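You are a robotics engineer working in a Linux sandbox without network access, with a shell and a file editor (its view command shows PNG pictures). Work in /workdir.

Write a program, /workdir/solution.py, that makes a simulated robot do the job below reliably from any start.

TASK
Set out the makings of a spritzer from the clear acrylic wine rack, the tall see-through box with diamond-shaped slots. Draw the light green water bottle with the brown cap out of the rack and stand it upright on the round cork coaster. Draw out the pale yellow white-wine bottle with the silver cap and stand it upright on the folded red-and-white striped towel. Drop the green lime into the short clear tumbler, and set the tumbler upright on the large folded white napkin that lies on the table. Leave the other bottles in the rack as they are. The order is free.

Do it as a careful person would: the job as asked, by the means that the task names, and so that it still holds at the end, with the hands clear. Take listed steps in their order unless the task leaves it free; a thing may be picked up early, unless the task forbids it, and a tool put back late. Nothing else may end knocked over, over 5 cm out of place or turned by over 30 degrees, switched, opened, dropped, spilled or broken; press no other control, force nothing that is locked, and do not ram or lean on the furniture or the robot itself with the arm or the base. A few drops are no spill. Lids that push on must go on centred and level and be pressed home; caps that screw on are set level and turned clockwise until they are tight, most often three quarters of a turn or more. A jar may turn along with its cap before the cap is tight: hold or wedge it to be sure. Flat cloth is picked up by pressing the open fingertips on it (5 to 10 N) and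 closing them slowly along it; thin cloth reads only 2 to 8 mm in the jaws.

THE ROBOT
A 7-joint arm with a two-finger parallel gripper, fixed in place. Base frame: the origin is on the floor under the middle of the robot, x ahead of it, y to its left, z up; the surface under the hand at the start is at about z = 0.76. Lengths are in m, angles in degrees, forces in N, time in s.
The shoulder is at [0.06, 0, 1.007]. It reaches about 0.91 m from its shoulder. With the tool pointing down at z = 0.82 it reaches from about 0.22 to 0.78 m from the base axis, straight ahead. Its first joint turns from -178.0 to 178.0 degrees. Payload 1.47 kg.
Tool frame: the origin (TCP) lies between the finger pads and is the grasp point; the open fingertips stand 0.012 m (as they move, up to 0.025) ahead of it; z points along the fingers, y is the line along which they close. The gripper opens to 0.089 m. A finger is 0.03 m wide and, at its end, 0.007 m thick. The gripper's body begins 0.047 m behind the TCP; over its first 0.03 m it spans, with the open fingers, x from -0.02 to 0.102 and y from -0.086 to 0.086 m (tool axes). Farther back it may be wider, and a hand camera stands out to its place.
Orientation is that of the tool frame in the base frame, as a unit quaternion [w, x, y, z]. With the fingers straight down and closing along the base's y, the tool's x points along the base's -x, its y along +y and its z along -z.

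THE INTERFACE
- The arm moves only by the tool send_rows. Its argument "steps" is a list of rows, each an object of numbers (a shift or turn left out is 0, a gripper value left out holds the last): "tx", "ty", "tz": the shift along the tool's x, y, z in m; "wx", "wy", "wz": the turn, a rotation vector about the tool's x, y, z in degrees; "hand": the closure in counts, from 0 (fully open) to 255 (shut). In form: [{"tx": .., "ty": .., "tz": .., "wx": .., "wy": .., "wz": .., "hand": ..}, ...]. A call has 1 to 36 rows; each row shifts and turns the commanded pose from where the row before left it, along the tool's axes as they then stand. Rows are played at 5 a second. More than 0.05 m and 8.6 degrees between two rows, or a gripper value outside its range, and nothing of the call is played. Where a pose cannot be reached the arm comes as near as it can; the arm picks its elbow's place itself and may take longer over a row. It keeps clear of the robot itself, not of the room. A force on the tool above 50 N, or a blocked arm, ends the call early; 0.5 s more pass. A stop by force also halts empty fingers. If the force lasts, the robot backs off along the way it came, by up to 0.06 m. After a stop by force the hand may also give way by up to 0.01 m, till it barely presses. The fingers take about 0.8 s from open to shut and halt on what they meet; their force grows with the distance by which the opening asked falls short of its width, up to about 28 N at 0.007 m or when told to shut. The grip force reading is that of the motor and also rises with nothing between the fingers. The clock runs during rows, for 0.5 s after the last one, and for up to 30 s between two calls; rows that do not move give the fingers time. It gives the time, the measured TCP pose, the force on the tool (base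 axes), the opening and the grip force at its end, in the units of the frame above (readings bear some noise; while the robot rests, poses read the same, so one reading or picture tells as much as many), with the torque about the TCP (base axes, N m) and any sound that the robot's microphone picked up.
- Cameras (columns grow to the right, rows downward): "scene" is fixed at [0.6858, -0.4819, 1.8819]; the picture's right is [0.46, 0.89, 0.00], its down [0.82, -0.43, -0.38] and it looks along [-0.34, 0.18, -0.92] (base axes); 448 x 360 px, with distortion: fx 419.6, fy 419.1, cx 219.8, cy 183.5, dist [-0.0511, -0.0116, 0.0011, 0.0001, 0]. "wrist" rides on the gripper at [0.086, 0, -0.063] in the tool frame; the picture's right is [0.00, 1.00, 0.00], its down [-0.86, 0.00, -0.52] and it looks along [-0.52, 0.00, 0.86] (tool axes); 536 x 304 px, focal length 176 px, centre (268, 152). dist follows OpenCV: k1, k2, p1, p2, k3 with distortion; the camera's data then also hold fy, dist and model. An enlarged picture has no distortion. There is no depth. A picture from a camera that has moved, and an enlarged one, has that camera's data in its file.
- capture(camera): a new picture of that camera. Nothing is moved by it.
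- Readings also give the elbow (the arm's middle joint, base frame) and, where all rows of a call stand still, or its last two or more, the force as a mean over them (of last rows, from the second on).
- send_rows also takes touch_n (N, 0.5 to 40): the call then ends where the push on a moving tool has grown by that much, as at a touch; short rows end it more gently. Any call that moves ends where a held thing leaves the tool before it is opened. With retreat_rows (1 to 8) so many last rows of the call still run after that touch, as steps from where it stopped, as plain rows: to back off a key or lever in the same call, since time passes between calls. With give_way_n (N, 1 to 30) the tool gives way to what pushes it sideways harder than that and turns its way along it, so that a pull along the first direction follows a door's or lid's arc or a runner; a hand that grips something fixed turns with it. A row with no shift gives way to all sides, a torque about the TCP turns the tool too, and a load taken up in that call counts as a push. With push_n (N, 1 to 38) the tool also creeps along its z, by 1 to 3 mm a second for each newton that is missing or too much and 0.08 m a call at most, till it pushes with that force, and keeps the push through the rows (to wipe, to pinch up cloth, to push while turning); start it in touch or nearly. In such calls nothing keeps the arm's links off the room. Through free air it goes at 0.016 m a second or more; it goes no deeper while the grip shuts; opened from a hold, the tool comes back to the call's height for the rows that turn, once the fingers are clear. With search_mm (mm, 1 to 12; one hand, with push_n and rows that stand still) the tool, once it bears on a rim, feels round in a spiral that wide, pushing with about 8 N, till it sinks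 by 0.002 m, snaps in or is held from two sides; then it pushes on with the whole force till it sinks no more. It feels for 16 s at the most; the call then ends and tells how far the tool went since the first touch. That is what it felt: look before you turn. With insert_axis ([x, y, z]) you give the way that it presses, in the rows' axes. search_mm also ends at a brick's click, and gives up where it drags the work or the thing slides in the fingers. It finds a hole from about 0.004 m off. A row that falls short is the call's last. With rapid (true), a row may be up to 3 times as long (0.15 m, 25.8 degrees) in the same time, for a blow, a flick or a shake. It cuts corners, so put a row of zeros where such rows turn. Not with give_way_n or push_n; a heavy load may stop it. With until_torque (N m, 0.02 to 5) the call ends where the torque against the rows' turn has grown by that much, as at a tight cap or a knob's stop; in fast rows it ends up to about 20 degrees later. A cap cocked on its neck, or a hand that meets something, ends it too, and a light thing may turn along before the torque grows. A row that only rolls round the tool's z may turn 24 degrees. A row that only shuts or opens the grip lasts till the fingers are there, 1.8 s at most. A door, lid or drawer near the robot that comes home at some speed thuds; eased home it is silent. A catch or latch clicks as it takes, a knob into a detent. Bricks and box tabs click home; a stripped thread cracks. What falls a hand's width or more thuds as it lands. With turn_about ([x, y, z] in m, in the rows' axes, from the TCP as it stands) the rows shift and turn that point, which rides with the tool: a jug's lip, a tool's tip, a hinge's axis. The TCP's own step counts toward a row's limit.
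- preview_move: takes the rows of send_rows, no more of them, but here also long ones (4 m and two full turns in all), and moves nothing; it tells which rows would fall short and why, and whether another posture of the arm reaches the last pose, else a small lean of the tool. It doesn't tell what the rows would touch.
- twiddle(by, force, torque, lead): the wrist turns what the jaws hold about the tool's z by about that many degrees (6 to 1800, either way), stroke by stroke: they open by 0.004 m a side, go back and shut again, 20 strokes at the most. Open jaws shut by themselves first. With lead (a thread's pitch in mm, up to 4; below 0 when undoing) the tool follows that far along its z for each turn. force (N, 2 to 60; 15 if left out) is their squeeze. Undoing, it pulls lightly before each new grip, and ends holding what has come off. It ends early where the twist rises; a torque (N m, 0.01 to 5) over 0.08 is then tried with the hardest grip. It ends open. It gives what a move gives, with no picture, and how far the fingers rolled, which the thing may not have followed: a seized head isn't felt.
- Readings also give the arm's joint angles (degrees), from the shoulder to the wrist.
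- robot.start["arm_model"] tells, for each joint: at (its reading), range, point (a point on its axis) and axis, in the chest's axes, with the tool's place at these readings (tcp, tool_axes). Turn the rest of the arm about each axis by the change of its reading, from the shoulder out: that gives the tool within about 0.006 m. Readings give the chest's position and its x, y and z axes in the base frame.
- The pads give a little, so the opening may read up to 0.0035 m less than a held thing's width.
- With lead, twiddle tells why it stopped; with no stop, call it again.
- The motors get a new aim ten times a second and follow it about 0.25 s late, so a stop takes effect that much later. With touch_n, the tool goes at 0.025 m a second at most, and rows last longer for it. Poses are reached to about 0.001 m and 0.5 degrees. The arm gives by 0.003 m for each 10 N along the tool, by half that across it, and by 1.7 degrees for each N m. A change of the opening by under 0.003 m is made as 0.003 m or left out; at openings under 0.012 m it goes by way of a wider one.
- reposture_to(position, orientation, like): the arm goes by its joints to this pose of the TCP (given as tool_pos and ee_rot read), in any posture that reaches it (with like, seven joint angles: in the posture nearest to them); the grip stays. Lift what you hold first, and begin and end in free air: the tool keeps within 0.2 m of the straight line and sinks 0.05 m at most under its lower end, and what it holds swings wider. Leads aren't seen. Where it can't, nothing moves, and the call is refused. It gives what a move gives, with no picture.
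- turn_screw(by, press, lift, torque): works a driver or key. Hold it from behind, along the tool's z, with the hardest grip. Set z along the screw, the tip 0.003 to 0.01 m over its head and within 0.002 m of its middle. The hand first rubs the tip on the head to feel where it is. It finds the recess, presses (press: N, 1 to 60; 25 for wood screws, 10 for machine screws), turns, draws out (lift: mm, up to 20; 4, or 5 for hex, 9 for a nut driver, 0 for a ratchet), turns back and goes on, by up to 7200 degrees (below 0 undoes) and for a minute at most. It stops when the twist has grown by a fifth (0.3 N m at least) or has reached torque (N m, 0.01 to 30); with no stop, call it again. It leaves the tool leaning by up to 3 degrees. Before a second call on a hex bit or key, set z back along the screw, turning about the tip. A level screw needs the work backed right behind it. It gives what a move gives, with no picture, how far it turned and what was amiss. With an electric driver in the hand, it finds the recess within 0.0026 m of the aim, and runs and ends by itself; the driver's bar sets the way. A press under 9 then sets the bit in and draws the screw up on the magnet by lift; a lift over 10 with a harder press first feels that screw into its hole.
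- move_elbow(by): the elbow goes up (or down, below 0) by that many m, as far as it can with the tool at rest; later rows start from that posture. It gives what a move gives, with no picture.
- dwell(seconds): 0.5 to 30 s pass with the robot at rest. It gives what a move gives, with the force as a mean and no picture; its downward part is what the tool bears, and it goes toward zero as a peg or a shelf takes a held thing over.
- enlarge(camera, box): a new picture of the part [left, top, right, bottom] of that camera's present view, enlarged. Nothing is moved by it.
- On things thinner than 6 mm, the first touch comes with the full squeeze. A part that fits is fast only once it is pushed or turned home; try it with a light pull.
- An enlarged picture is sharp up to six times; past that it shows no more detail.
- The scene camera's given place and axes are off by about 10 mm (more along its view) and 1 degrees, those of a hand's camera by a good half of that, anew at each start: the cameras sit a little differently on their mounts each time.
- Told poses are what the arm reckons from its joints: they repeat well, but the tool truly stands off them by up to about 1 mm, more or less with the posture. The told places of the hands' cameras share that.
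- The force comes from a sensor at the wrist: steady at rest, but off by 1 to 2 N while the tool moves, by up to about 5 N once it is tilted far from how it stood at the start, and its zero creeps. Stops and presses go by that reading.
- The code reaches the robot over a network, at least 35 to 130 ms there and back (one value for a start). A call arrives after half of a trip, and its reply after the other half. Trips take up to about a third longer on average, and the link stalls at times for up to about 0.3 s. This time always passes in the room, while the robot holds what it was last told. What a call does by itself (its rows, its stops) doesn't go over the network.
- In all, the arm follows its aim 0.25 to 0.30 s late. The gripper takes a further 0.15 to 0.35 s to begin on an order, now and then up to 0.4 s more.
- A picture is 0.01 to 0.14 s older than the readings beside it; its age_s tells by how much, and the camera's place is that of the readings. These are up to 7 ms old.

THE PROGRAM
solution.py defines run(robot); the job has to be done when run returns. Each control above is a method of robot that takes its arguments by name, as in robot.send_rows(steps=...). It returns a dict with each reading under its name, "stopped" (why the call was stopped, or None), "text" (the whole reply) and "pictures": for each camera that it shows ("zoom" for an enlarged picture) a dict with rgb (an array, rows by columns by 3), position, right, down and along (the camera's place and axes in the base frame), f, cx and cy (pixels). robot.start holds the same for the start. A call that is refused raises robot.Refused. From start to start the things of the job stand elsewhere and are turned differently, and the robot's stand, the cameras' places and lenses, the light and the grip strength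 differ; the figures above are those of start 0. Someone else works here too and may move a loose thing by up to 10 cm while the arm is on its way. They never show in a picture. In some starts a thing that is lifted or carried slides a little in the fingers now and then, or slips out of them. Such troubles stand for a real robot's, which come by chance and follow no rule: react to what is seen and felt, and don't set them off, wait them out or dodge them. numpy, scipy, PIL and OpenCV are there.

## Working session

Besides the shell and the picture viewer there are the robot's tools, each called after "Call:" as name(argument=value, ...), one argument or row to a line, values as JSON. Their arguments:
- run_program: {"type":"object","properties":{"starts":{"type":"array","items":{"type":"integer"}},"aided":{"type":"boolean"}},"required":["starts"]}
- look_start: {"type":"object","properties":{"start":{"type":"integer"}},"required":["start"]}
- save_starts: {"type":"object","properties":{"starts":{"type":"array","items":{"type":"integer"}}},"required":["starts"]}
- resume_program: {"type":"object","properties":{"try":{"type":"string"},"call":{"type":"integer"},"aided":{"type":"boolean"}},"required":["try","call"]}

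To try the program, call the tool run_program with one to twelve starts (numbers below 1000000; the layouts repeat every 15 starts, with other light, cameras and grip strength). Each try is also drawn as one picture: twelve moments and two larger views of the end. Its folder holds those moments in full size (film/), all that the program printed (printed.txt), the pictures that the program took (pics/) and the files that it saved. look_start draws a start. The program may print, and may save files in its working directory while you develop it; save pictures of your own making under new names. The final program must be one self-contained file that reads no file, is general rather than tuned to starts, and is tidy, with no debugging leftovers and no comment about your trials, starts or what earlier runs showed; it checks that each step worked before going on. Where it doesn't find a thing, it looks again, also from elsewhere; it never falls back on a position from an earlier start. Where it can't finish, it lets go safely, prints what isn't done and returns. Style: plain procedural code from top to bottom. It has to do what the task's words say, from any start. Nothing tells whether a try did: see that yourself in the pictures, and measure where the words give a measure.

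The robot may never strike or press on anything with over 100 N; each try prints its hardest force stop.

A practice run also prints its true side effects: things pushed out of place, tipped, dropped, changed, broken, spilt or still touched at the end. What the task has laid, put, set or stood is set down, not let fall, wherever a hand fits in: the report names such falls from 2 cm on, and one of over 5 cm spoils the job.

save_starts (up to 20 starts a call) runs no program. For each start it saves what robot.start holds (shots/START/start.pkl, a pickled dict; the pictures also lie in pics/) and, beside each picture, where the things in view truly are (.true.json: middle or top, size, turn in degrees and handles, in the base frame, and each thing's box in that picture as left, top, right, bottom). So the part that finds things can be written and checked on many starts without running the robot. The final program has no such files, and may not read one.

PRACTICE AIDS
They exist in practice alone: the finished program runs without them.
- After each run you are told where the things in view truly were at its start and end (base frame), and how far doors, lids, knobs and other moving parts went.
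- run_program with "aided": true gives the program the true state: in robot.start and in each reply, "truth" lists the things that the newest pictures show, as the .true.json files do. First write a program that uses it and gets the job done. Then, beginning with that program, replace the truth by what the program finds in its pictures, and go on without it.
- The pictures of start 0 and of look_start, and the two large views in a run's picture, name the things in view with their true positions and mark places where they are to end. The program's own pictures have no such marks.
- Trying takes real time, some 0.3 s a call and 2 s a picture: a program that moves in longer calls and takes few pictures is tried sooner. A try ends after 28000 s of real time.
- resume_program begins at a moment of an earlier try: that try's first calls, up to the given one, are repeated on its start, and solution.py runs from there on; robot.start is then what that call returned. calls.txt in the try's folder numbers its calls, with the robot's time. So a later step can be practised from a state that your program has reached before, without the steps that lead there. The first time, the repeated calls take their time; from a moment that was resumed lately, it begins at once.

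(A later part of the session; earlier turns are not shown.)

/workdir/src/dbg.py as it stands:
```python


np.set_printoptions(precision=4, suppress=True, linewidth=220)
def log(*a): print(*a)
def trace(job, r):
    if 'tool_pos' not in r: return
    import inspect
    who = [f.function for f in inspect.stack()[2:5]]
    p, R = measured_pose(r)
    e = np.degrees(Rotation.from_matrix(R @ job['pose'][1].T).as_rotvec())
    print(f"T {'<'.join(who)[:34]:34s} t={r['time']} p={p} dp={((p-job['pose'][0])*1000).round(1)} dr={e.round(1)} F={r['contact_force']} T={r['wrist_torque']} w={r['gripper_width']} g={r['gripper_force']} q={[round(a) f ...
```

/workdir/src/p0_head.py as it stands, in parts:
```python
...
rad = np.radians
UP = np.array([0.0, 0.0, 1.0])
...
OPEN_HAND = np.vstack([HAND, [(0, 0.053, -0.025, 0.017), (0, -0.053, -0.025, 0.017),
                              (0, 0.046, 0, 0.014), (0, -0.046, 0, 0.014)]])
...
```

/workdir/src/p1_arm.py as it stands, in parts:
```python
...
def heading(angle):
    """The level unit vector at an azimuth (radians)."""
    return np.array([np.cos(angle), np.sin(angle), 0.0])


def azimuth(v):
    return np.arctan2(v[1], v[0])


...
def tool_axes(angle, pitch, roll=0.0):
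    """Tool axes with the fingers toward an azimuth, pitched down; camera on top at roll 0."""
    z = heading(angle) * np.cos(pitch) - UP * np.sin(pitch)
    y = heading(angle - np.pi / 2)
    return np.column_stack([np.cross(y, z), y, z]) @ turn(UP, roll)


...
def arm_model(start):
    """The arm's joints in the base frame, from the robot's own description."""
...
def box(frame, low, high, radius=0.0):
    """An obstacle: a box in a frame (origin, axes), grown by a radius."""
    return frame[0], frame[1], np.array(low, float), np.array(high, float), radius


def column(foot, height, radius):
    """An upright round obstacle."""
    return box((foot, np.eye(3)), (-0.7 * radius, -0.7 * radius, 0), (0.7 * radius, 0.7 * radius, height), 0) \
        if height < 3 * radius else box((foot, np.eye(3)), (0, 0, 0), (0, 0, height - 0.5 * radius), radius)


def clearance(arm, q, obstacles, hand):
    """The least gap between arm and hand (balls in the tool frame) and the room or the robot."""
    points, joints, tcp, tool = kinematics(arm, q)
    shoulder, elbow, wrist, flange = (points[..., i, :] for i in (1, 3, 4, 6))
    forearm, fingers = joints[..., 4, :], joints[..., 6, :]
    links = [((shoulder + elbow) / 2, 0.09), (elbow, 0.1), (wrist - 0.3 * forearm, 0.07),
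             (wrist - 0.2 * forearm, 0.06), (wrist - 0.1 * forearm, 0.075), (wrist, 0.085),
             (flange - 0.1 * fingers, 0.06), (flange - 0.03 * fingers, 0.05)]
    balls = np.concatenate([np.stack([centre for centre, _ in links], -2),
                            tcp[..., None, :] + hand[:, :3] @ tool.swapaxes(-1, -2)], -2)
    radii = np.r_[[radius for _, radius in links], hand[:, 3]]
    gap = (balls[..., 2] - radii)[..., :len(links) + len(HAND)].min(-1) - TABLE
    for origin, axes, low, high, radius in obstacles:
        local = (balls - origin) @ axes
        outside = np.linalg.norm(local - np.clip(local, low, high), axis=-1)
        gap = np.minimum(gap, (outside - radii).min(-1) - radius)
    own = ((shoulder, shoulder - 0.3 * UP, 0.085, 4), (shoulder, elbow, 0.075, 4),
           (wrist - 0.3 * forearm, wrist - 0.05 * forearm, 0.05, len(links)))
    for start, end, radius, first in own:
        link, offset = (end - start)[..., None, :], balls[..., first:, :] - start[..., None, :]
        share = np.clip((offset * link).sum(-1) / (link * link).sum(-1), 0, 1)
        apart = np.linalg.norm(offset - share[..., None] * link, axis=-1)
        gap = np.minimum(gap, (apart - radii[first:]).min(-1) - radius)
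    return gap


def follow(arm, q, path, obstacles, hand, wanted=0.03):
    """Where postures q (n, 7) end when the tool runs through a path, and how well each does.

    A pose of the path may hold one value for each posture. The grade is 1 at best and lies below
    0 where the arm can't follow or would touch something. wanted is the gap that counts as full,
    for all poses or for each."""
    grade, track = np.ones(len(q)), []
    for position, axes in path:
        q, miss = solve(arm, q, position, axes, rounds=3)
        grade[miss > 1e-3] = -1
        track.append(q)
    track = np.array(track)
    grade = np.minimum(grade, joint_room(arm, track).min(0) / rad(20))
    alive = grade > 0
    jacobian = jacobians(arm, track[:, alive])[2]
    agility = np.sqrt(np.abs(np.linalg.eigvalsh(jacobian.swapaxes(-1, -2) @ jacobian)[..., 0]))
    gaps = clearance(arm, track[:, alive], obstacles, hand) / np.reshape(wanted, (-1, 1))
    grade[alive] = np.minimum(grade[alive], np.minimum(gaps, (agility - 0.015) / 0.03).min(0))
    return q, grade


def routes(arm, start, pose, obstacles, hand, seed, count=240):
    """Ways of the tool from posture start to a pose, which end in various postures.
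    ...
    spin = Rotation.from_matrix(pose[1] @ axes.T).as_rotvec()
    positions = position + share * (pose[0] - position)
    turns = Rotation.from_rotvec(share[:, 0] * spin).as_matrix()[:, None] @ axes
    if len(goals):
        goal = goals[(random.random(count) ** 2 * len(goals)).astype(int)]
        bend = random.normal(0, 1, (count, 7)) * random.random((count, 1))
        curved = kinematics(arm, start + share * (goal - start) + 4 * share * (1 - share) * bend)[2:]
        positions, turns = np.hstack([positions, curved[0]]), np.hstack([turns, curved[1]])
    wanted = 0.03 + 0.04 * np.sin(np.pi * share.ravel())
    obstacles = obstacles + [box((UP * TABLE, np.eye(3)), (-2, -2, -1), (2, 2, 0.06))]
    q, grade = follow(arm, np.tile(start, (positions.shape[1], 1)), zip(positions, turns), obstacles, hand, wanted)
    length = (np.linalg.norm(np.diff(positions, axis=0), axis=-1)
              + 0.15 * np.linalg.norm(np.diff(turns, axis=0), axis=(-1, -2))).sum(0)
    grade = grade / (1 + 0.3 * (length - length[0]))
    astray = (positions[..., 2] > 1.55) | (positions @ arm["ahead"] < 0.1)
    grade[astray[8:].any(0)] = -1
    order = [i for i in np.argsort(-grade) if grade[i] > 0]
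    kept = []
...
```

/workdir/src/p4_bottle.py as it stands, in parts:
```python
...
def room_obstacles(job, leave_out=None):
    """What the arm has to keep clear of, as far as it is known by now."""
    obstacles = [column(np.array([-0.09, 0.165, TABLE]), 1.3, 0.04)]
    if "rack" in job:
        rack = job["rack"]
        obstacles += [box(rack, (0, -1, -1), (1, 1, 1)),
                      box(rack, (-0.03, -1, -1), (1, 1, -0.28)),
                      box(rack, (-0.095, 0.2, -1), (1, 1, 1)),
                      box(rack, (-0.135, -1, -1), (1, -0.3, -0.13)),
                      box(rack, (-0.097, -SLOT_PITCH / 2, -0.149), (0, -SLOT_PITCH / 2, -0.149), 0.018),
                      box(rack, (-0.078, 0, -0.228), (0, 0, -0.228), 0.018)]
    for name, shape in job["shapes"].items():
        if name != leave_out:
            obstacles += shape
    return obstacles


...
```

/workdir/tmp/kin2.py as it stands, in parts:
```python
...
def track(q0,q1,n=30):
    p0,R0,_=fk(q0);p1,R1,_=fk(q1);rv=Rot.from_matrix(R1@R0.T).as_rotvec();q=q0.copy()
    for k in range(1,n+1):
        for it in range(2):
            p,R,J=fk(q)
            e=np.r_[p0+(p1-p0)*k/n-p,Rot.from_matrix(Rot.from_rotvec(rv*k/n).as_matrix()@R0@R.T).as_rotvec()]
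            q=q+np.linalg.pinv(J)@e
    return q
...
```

View /workdir/tmp/m.png

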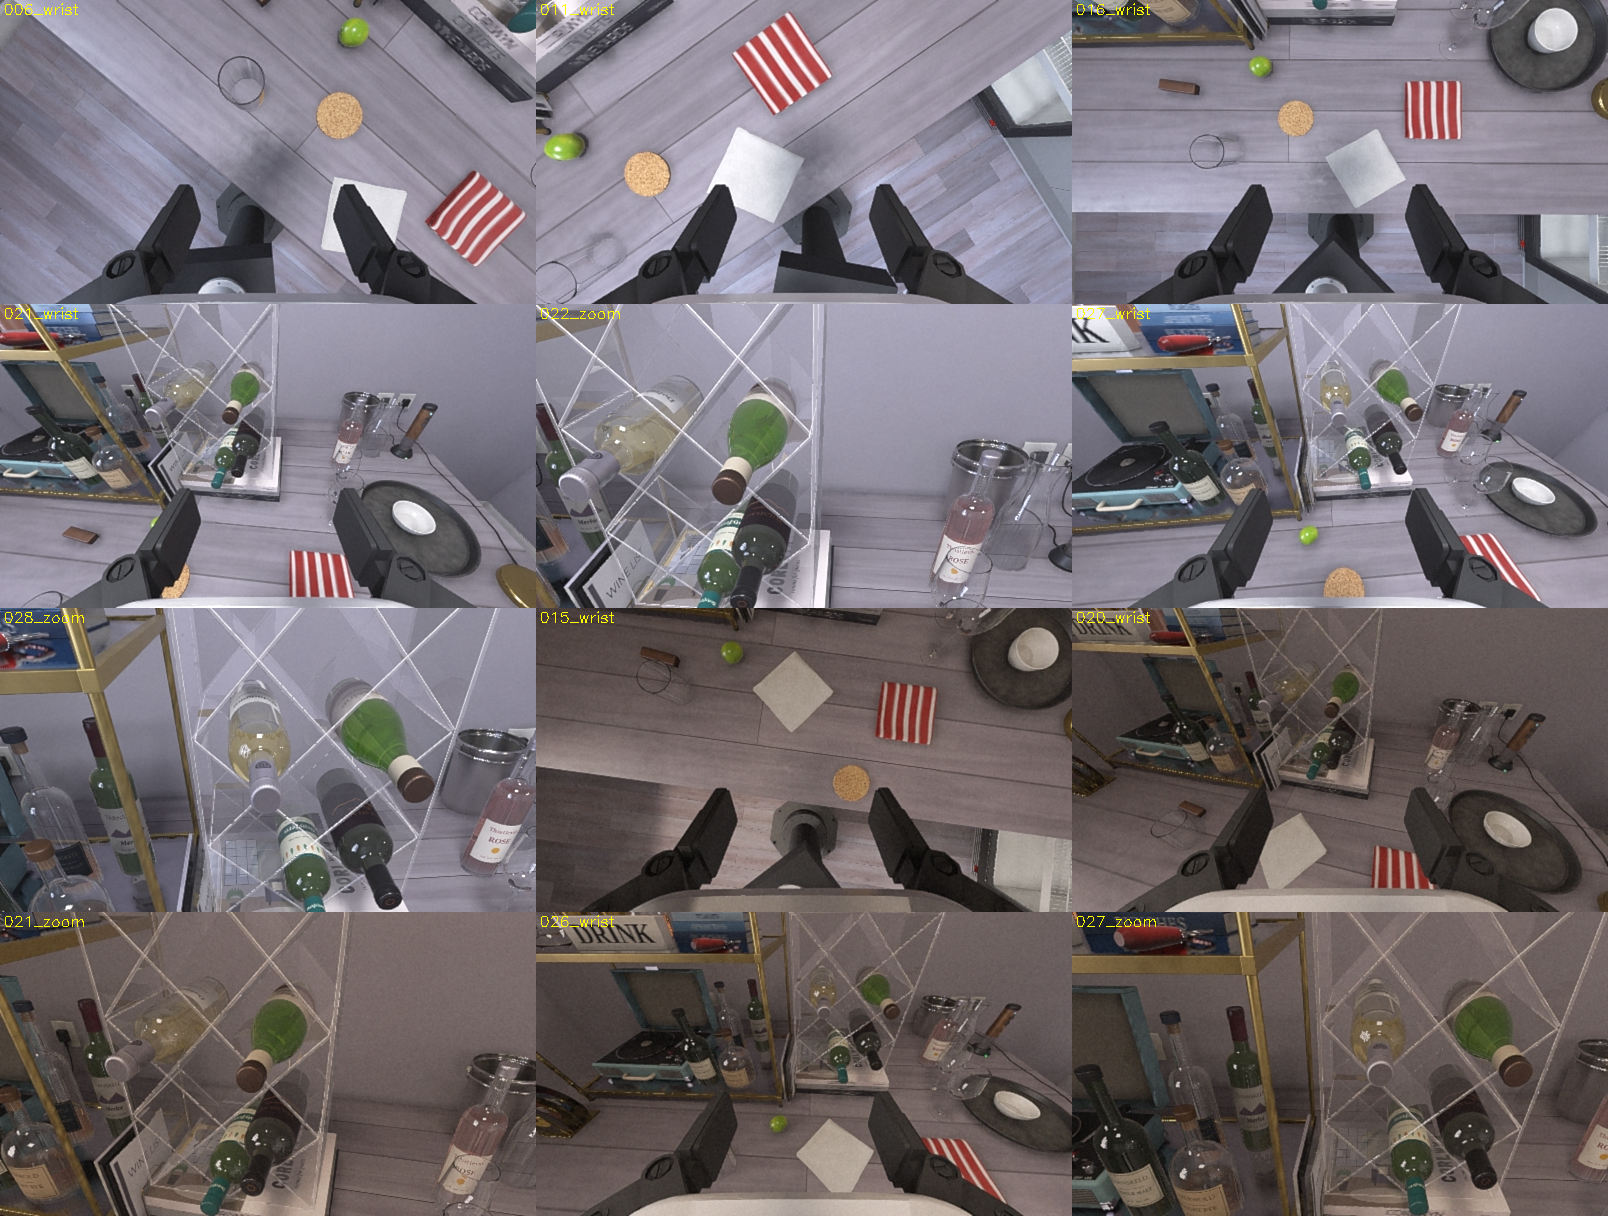

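```bash
cd /workdir; cat > tmp/surv.py <<'E'
import pickle,json,time,sys
src=''.join(open('/workdir/src/'+f).read() for f in ['p0_head.py','p1_arm.py','p2_move.py','p4_bottle.py','dbg.py'])
exec(src)
st=pickle.load(open(f'/workdir/shots/0/start.pkl','rb'));print(np.degrees(arm_model(st)['range']).T)
P=eval(sys.argv[1])
for s in range(15):
    st=pickle.load(open(f'/workdir/shots/{s}/start.pkl','rb'))
    job={'arm':arm_model(st),'q':rad(st['joint angles']),'shapes':{}}
    A=azimuth(job['arm']['ahead']);print(s,end=' ')
    for da,r,z,dh,pitch in P:
        pose=(heading(A+rad(da))*r+UP*z,tool_axes(A+rad(dh),rad(pitch)))
        w,q,g=routes(job['arm'],job['q'],pose,room_obstacles(job),OPEN_HAND,0,60)
        if not w: print('NONE',end=' ');continue
        L=sum(np.linalg.norm(a[0]-b[0]) for a,b in zip(w[0],w[0][1:]))
        job['q']=q[0];print('| %.2f L%.2f'%(g[0],L),end=' ')
    print(np.degrees(job['q']).round())
E
OMP_NUM_THREADS=1 python tmp/surv.py "[(-22,0.5,1.15,-22,65),(0,0.5,1.2,0,62),(22,0.5,1.15,22,65),(15,0.55,1.3,5,28),(-15,0.55,1.3,-5,28)]"
```

```text
[[-175. -116. -175.   -3. -175.  -95. -175.]
 [ 175.  118.  175.  181.  175.  178.  175.]]
0 | 0.98 L0.23 | 0.71 L0.70 | 0.11 L0.81 | 0.48 L1.29 | 0.93 L0.31 [ -0. -43. -47. 115. -41.  35.  12.]
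1 | 0.97 L0.20 | 0.93 L0.26 | 0.27 L0.71 | 0.32 L0.47 | 0.61 L0.92 [-103.  -24.   20.  113.   50.   40.  -49.]
2 | 0.88 L0.33 | 0.93 L0.29 | 0.93 L0.31 | 0.80 L0.59 | 0.88 L0.62 [ -2. -41. -45. 116. -35.  33.   8.]
3 | 0.94 L0.38 | 0.59 L1.13 | 0.07 L0.94 | 0.22 L0.22 | 0.66 L0.77 [-82. -25.  13. 115.  45.  37. -46.]
4 | 0.41 L0.74 | 0.51 L0.25 | 0.57 L0.45 | 0.71 L0.83 | 1.00 L0.28 [ 13. -49. -48. 115. -51.  41.  19.]
5 | 1.00 L0.06 | 0.69 L0.25 | 0.30 L0.79 | 0.27 L0.76 | 0.48 L0.54 [-19. -34. -41. 116. -19.  29.  -3.]
6 | 0.89 L0.41 | 1.00 L0.19 | 1.00 L0.19 | 1.00 L0.17 | 1.00 L0.28 [ 12. -46. -46. 116. -46.  38.  16.]
7 | 0.65 L0.77 | 0.47 L0.42 | 0.74 L0.99 | 0.85 L0.56 | 0.98 L0.31 [  5. -42. -44. 117. -37.  34.  10.]
8 | 0.91 L0.41 | 0.46 L0.42 | 0.47 L0.45 | 0.75 L0.95 | 1.00 L0.28 [ 29. -64. -47. 113. -72.  57.  28.]
9 | 0.89 L0.35 | 0.78 L0.26 | 0.66 L0.85 | 0.92 L0.25 | 0.94 L0.32 [-106.  -34.   33.  114.   65.   50.  -56.]
10 | 0.97 L0.29 | 0.96 L0.25 | 1.00 L0.19 | 0.97 L0.25 | 0.97 L0.33 [ 18. -34. -21. 123.  -6.  27.  -6.]
11 | 0.91 L0.39 | 0.95 L0.26 | 0.40 L0.90 | 0.63 L0.24 | 0.71 L0.32 [-90. -25.  15. 114.  46.  38. -47.]
12 | 0.96 L0.27 | 0.71 L0.72 | 0.37 L1.07 | 1.00 L0.17 | 1.00 L0.28 [-150.   72.  136.  111.  -82.   67.   29.]
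13 | 0.91 L0.36 | 0.91 L0.32 | 0.90 L0.27 | 0.86 L0.55 | 0.89 L0.57 [ -3. -37. -39. 118. -23.  30.   1.]
14 | 0.97 L0.21 | 0.59 L0.99 | 0.88 L0.43 | 0.87 L0.55 | 0.79 L0.61 [ -5. -38. -42. 117. -27.  31.   3.]
```

```bash
cd /workdir; python - <<'E'
import pickle,numpy as np,cv2
ims=[]
for s in [0,2,3,5,10,12]:
    st=pickle.load(open(f'shots/{s}/start.pkl','rb'))
    c=st['pictures']['scene'];im=c['rgb'][...,::-1].copy()
    R=np.array([c['right'],c['down'],c['along']])
    for z in np.arange(0.0,1.6,0.1):
        v=R@(np.array([-0.09,0.165,z])-c['position'])
        cv2.circle(im,(int(c['cx']+c['f']*v[0]/v[2]),int(c['cy']+c['f']*v[1]/v[2])),2,(0,0,255),-1)
    ims.append(im)
cv2.imwrite('tmp/m.png',np.vstack([np.hstack(ims[i:i+3]) for i in (0,3)]))
E
ls runs/003_start0/pics runs/004_start0/pics pics | head -80
```

```text
pics:

runs/003_start0/pics:
000_scene.json
000_scene.png
000_wrist.json
000_wrist.png
001_zoom.json
001_zoom.png
003_wrist.json
003_wrist.png
007_wrist.json
007_wrist.png
010_wrist.json
010_wrist.png
013_wrist.json
013_wrist.png
015_wrist.json
015_wrist.png
016_zoom.json
016_zoom.png
017_zoom.json
017_zoom.png

runs/004_start0/pics:
000_scene.json
000_scene.png
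000_wrist.json
000_wrist.png
002_wrist.json
002_wrist.png
005_wrist.json
005_wrist.png
019_scene.json
019_scene.png
020_wrist.json
020_wrist.png
035_scene.json
035_scene.png
036_zoom.json
036_zoom.png
037_wrist.json
037_wrist.png
074_scene.json
074_scene.png
075_zoom.json
075_zoom.png
076_wrist.json
076_wrist.png
```

View /workdir/tmp/m.png

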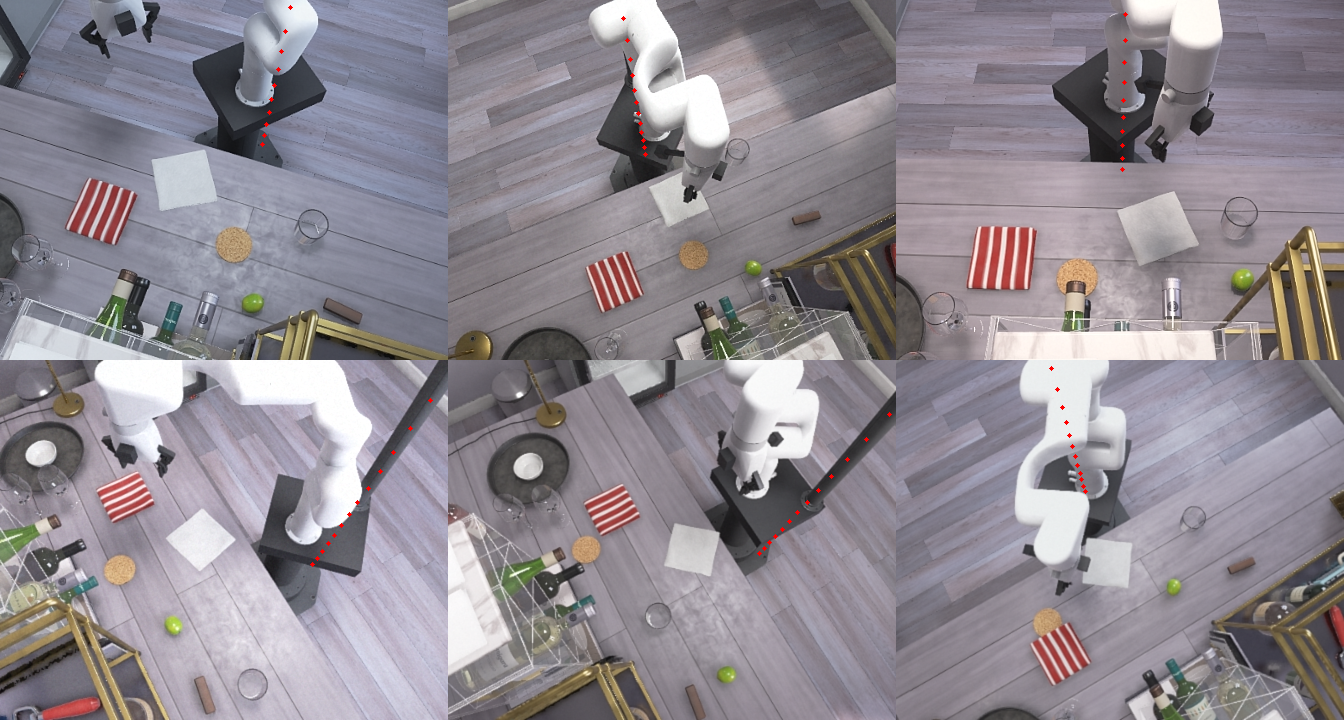

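```bash
cd /workdir; python - <<'E'
s=open('src/p1_arm.py').read()
s=s.replace('''    wanted = 0.03 + 0.04 * np.sin(np.pi * share.ravel())
''','''    wanted = np.interp(share.ravel(), (0, 0.3, 0.8, 1), (0.015, 0.055, 0.055, 0.03))
''')
s=s.replace('''    grade, track = np.ones(len(q)), []
    for position''','''    grade, track = np.ones(len(q)), []
    lack = np.clip(0.008 - clearance(arm, q, obstacles, hand), 0, None)
    for position''')
s=s.replace('''    gaps = clearance(arm, track[:, alive], obstacles, hand) / np.reshape(wanted, (-1, 1))
''','''    allowed = np.linspace(1, -3, len(track)).clip(0)[:, None] * lack[alive]
    gaps = (clearance(arm, track[:, alive], obstacles, hand) + allowed) / np.reshape(wanted, (-1, 1))
''')
s=s.replace('''def column(foot, height, radius):
    """An upright round obstacle."""
    return box((foot, np.eye(3)), (-0.7 * radius, -0.7 * radius, 0), (0.7 * radius, 0.7 * radius, height), 0) \\
        if height < 3 * radius else box((foot, np.eye(3)), (0, 0, 0), (0, 0, height - 0.5 * radius), radius)

''','''def column(foot, height, radius):
    """An upright round obstacle."""
    core = 0.45 * radius
    return box((foot, np.eye(3)), (-core, -core, 0), (core, core, height - core), radius - core)


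def gaps_to(obstacles, balls, radii):
    """The least gap between balls (..., n, 3) and the obstacles."""
    gap = np.inf
    for origin, axes, low, high, radius in obstacles:
        local = (balls - origin) @ axes
        outside = np.linalg.norm(local - np.clip(local, low, high), axis=-1)
        gap = np.minimum(gap, (outside - radii).min(-1) - radius)
    return gap

''')
s=s.replace('''    for origin, axes, low, high, radius in obstacles:
        local = (balls - origin) @ axes
        outside = np.linalg.norm(local - np.clip(local, low, high), axis=-1)
        gap = np.minimum(gap, (outside - radii).min(-1) - radius)
    own =''','''    gap = np.minimum(gap, gaps_to(obstacles, balls, radii))
    own =''')
open('src/p1_arm.py','w').write(s)
s=open('src/p4_bottle.py').read()
s=s.replace("1.3, 0.04)]","1.3, 0.015)]")
open('src/p4_bottle.py','w').write(s)
E
OMP_NUM_THREADS=1 python tmp/surv.py "[(-22,0.5,1.15,-22,65),(0,0.5,1.2,0,62),(22,0.5,1.15,22,65),(15,0.55,1.3,5,28),(-15,0.55,1.3,-5,28)]"
```

```text
[[-175. -116. -175.   -3. -175.  -95. -175.]
 [ 175.  118.  175.  181.  175.  178.  175.]]
0 | 1.00 L0.17 | 0.96 L0.26 | 0.77 L0.58 | 0.58 L0.62 | 0.90 L0.53 [-23. -31. -35. 117.  -9.  28. -10.]
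1 | 1.00 L0.13 | 0.96 L0.26 | 0.91 L0.25 | 0.49 L0.48 | 0.93 L0.31 [-67. -23.  -6. 115.  29.  31. -36.]
2 | 0.98 L0.24 | 1.00 L0.19 | 1.00 L0.19 | 0.98 L0.24 | 0.91 L0.31 [-10. -36. -41. 117. -24.  30.   1.]
3 | 0.97 L0.38 | 0.96 L0.25 | 0.96 L0.25 | 0.78 L0.65 | 0.91 L0.42 [-19. -32. -34. 118. -10.  28.  -9.]
4 | 0.97 L0.29 | 0.96 L0.25 | 0.96 L0.25 | 0.86 L0.55 | 0.95 L0.31 [ -7. -36. -40. 118. -23.  30.   1.]
5 | 1.00 L0.06 | 0.96 L0.25 | 0.92 L0.26 | 0.63 L0.76 | 0.88 L0.54 [-24. -32. -38. 117. -12.  28.  -8.]
6 | 0.89 L0.41 | 1.00 L0.19 | 1.00 L0.19 | 1.00 L0.17 | 1.00 L0.28 [ 12. -46. -46. 116. -46.  38.  16.]
7 | 0.99 L0.17 | 0.96 L0.25 | 0.96 L0.25 | 0.90 L0.40 | 0.88 L0.60 [-12. -34. -35. 118. -14.  28.  -5.]
8 | 0.98 L0.20 | 0.96 L0.25 | 0.96 L0.25 | 0.81 L0.62 | 0.91 L0.42 [-19. -32. -33. 118.  -8.  28. -10.]
9 | 0.99 L0.34 | 0.95 L0.26 | 0.76 L0.83 | 0.95 L0.25 | 1.00 L0.28 [-95. -30.  27. 115.  58.  45. -52.]
10 | 0.97 L0.29 | 1.00 L0.19 | 1.00 L0.19 | 1.00 L0.17 | 1.00 L0.28 [ 19. -34. -22. 123.  -7.  27.  -6.]
11 | 0.99 L0.37 | 1.00 L0.19 | 0.88 L0.25 | 0.79 L0.24 | 0.91 L0.30 [-77. -24.   5. 115.  39.  34. -42.]
12 | 0.98 L0.19 | 0.96 L0.25 | 0.88 L0.45 | 0.70 L0.76 | 0.91 L0.42 [-20. -33. -39. 117. -15.  28.  -6.]
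13 | 1.00 L0.13 | 1.00 L0.19 | 1.00 L0.19 | 1.00 L0.17 | 1.00 L0.28 [ -4. -36. -38. 118. -21.  29.  -0.]
14 | 0.97 L0.21 | 0.95 L0.26 | 0.69 L0.37 | 0.33 L1.96 | 0.92 L0.42 [-25. -30. -28. 118.  -1.  27. -15.]
```

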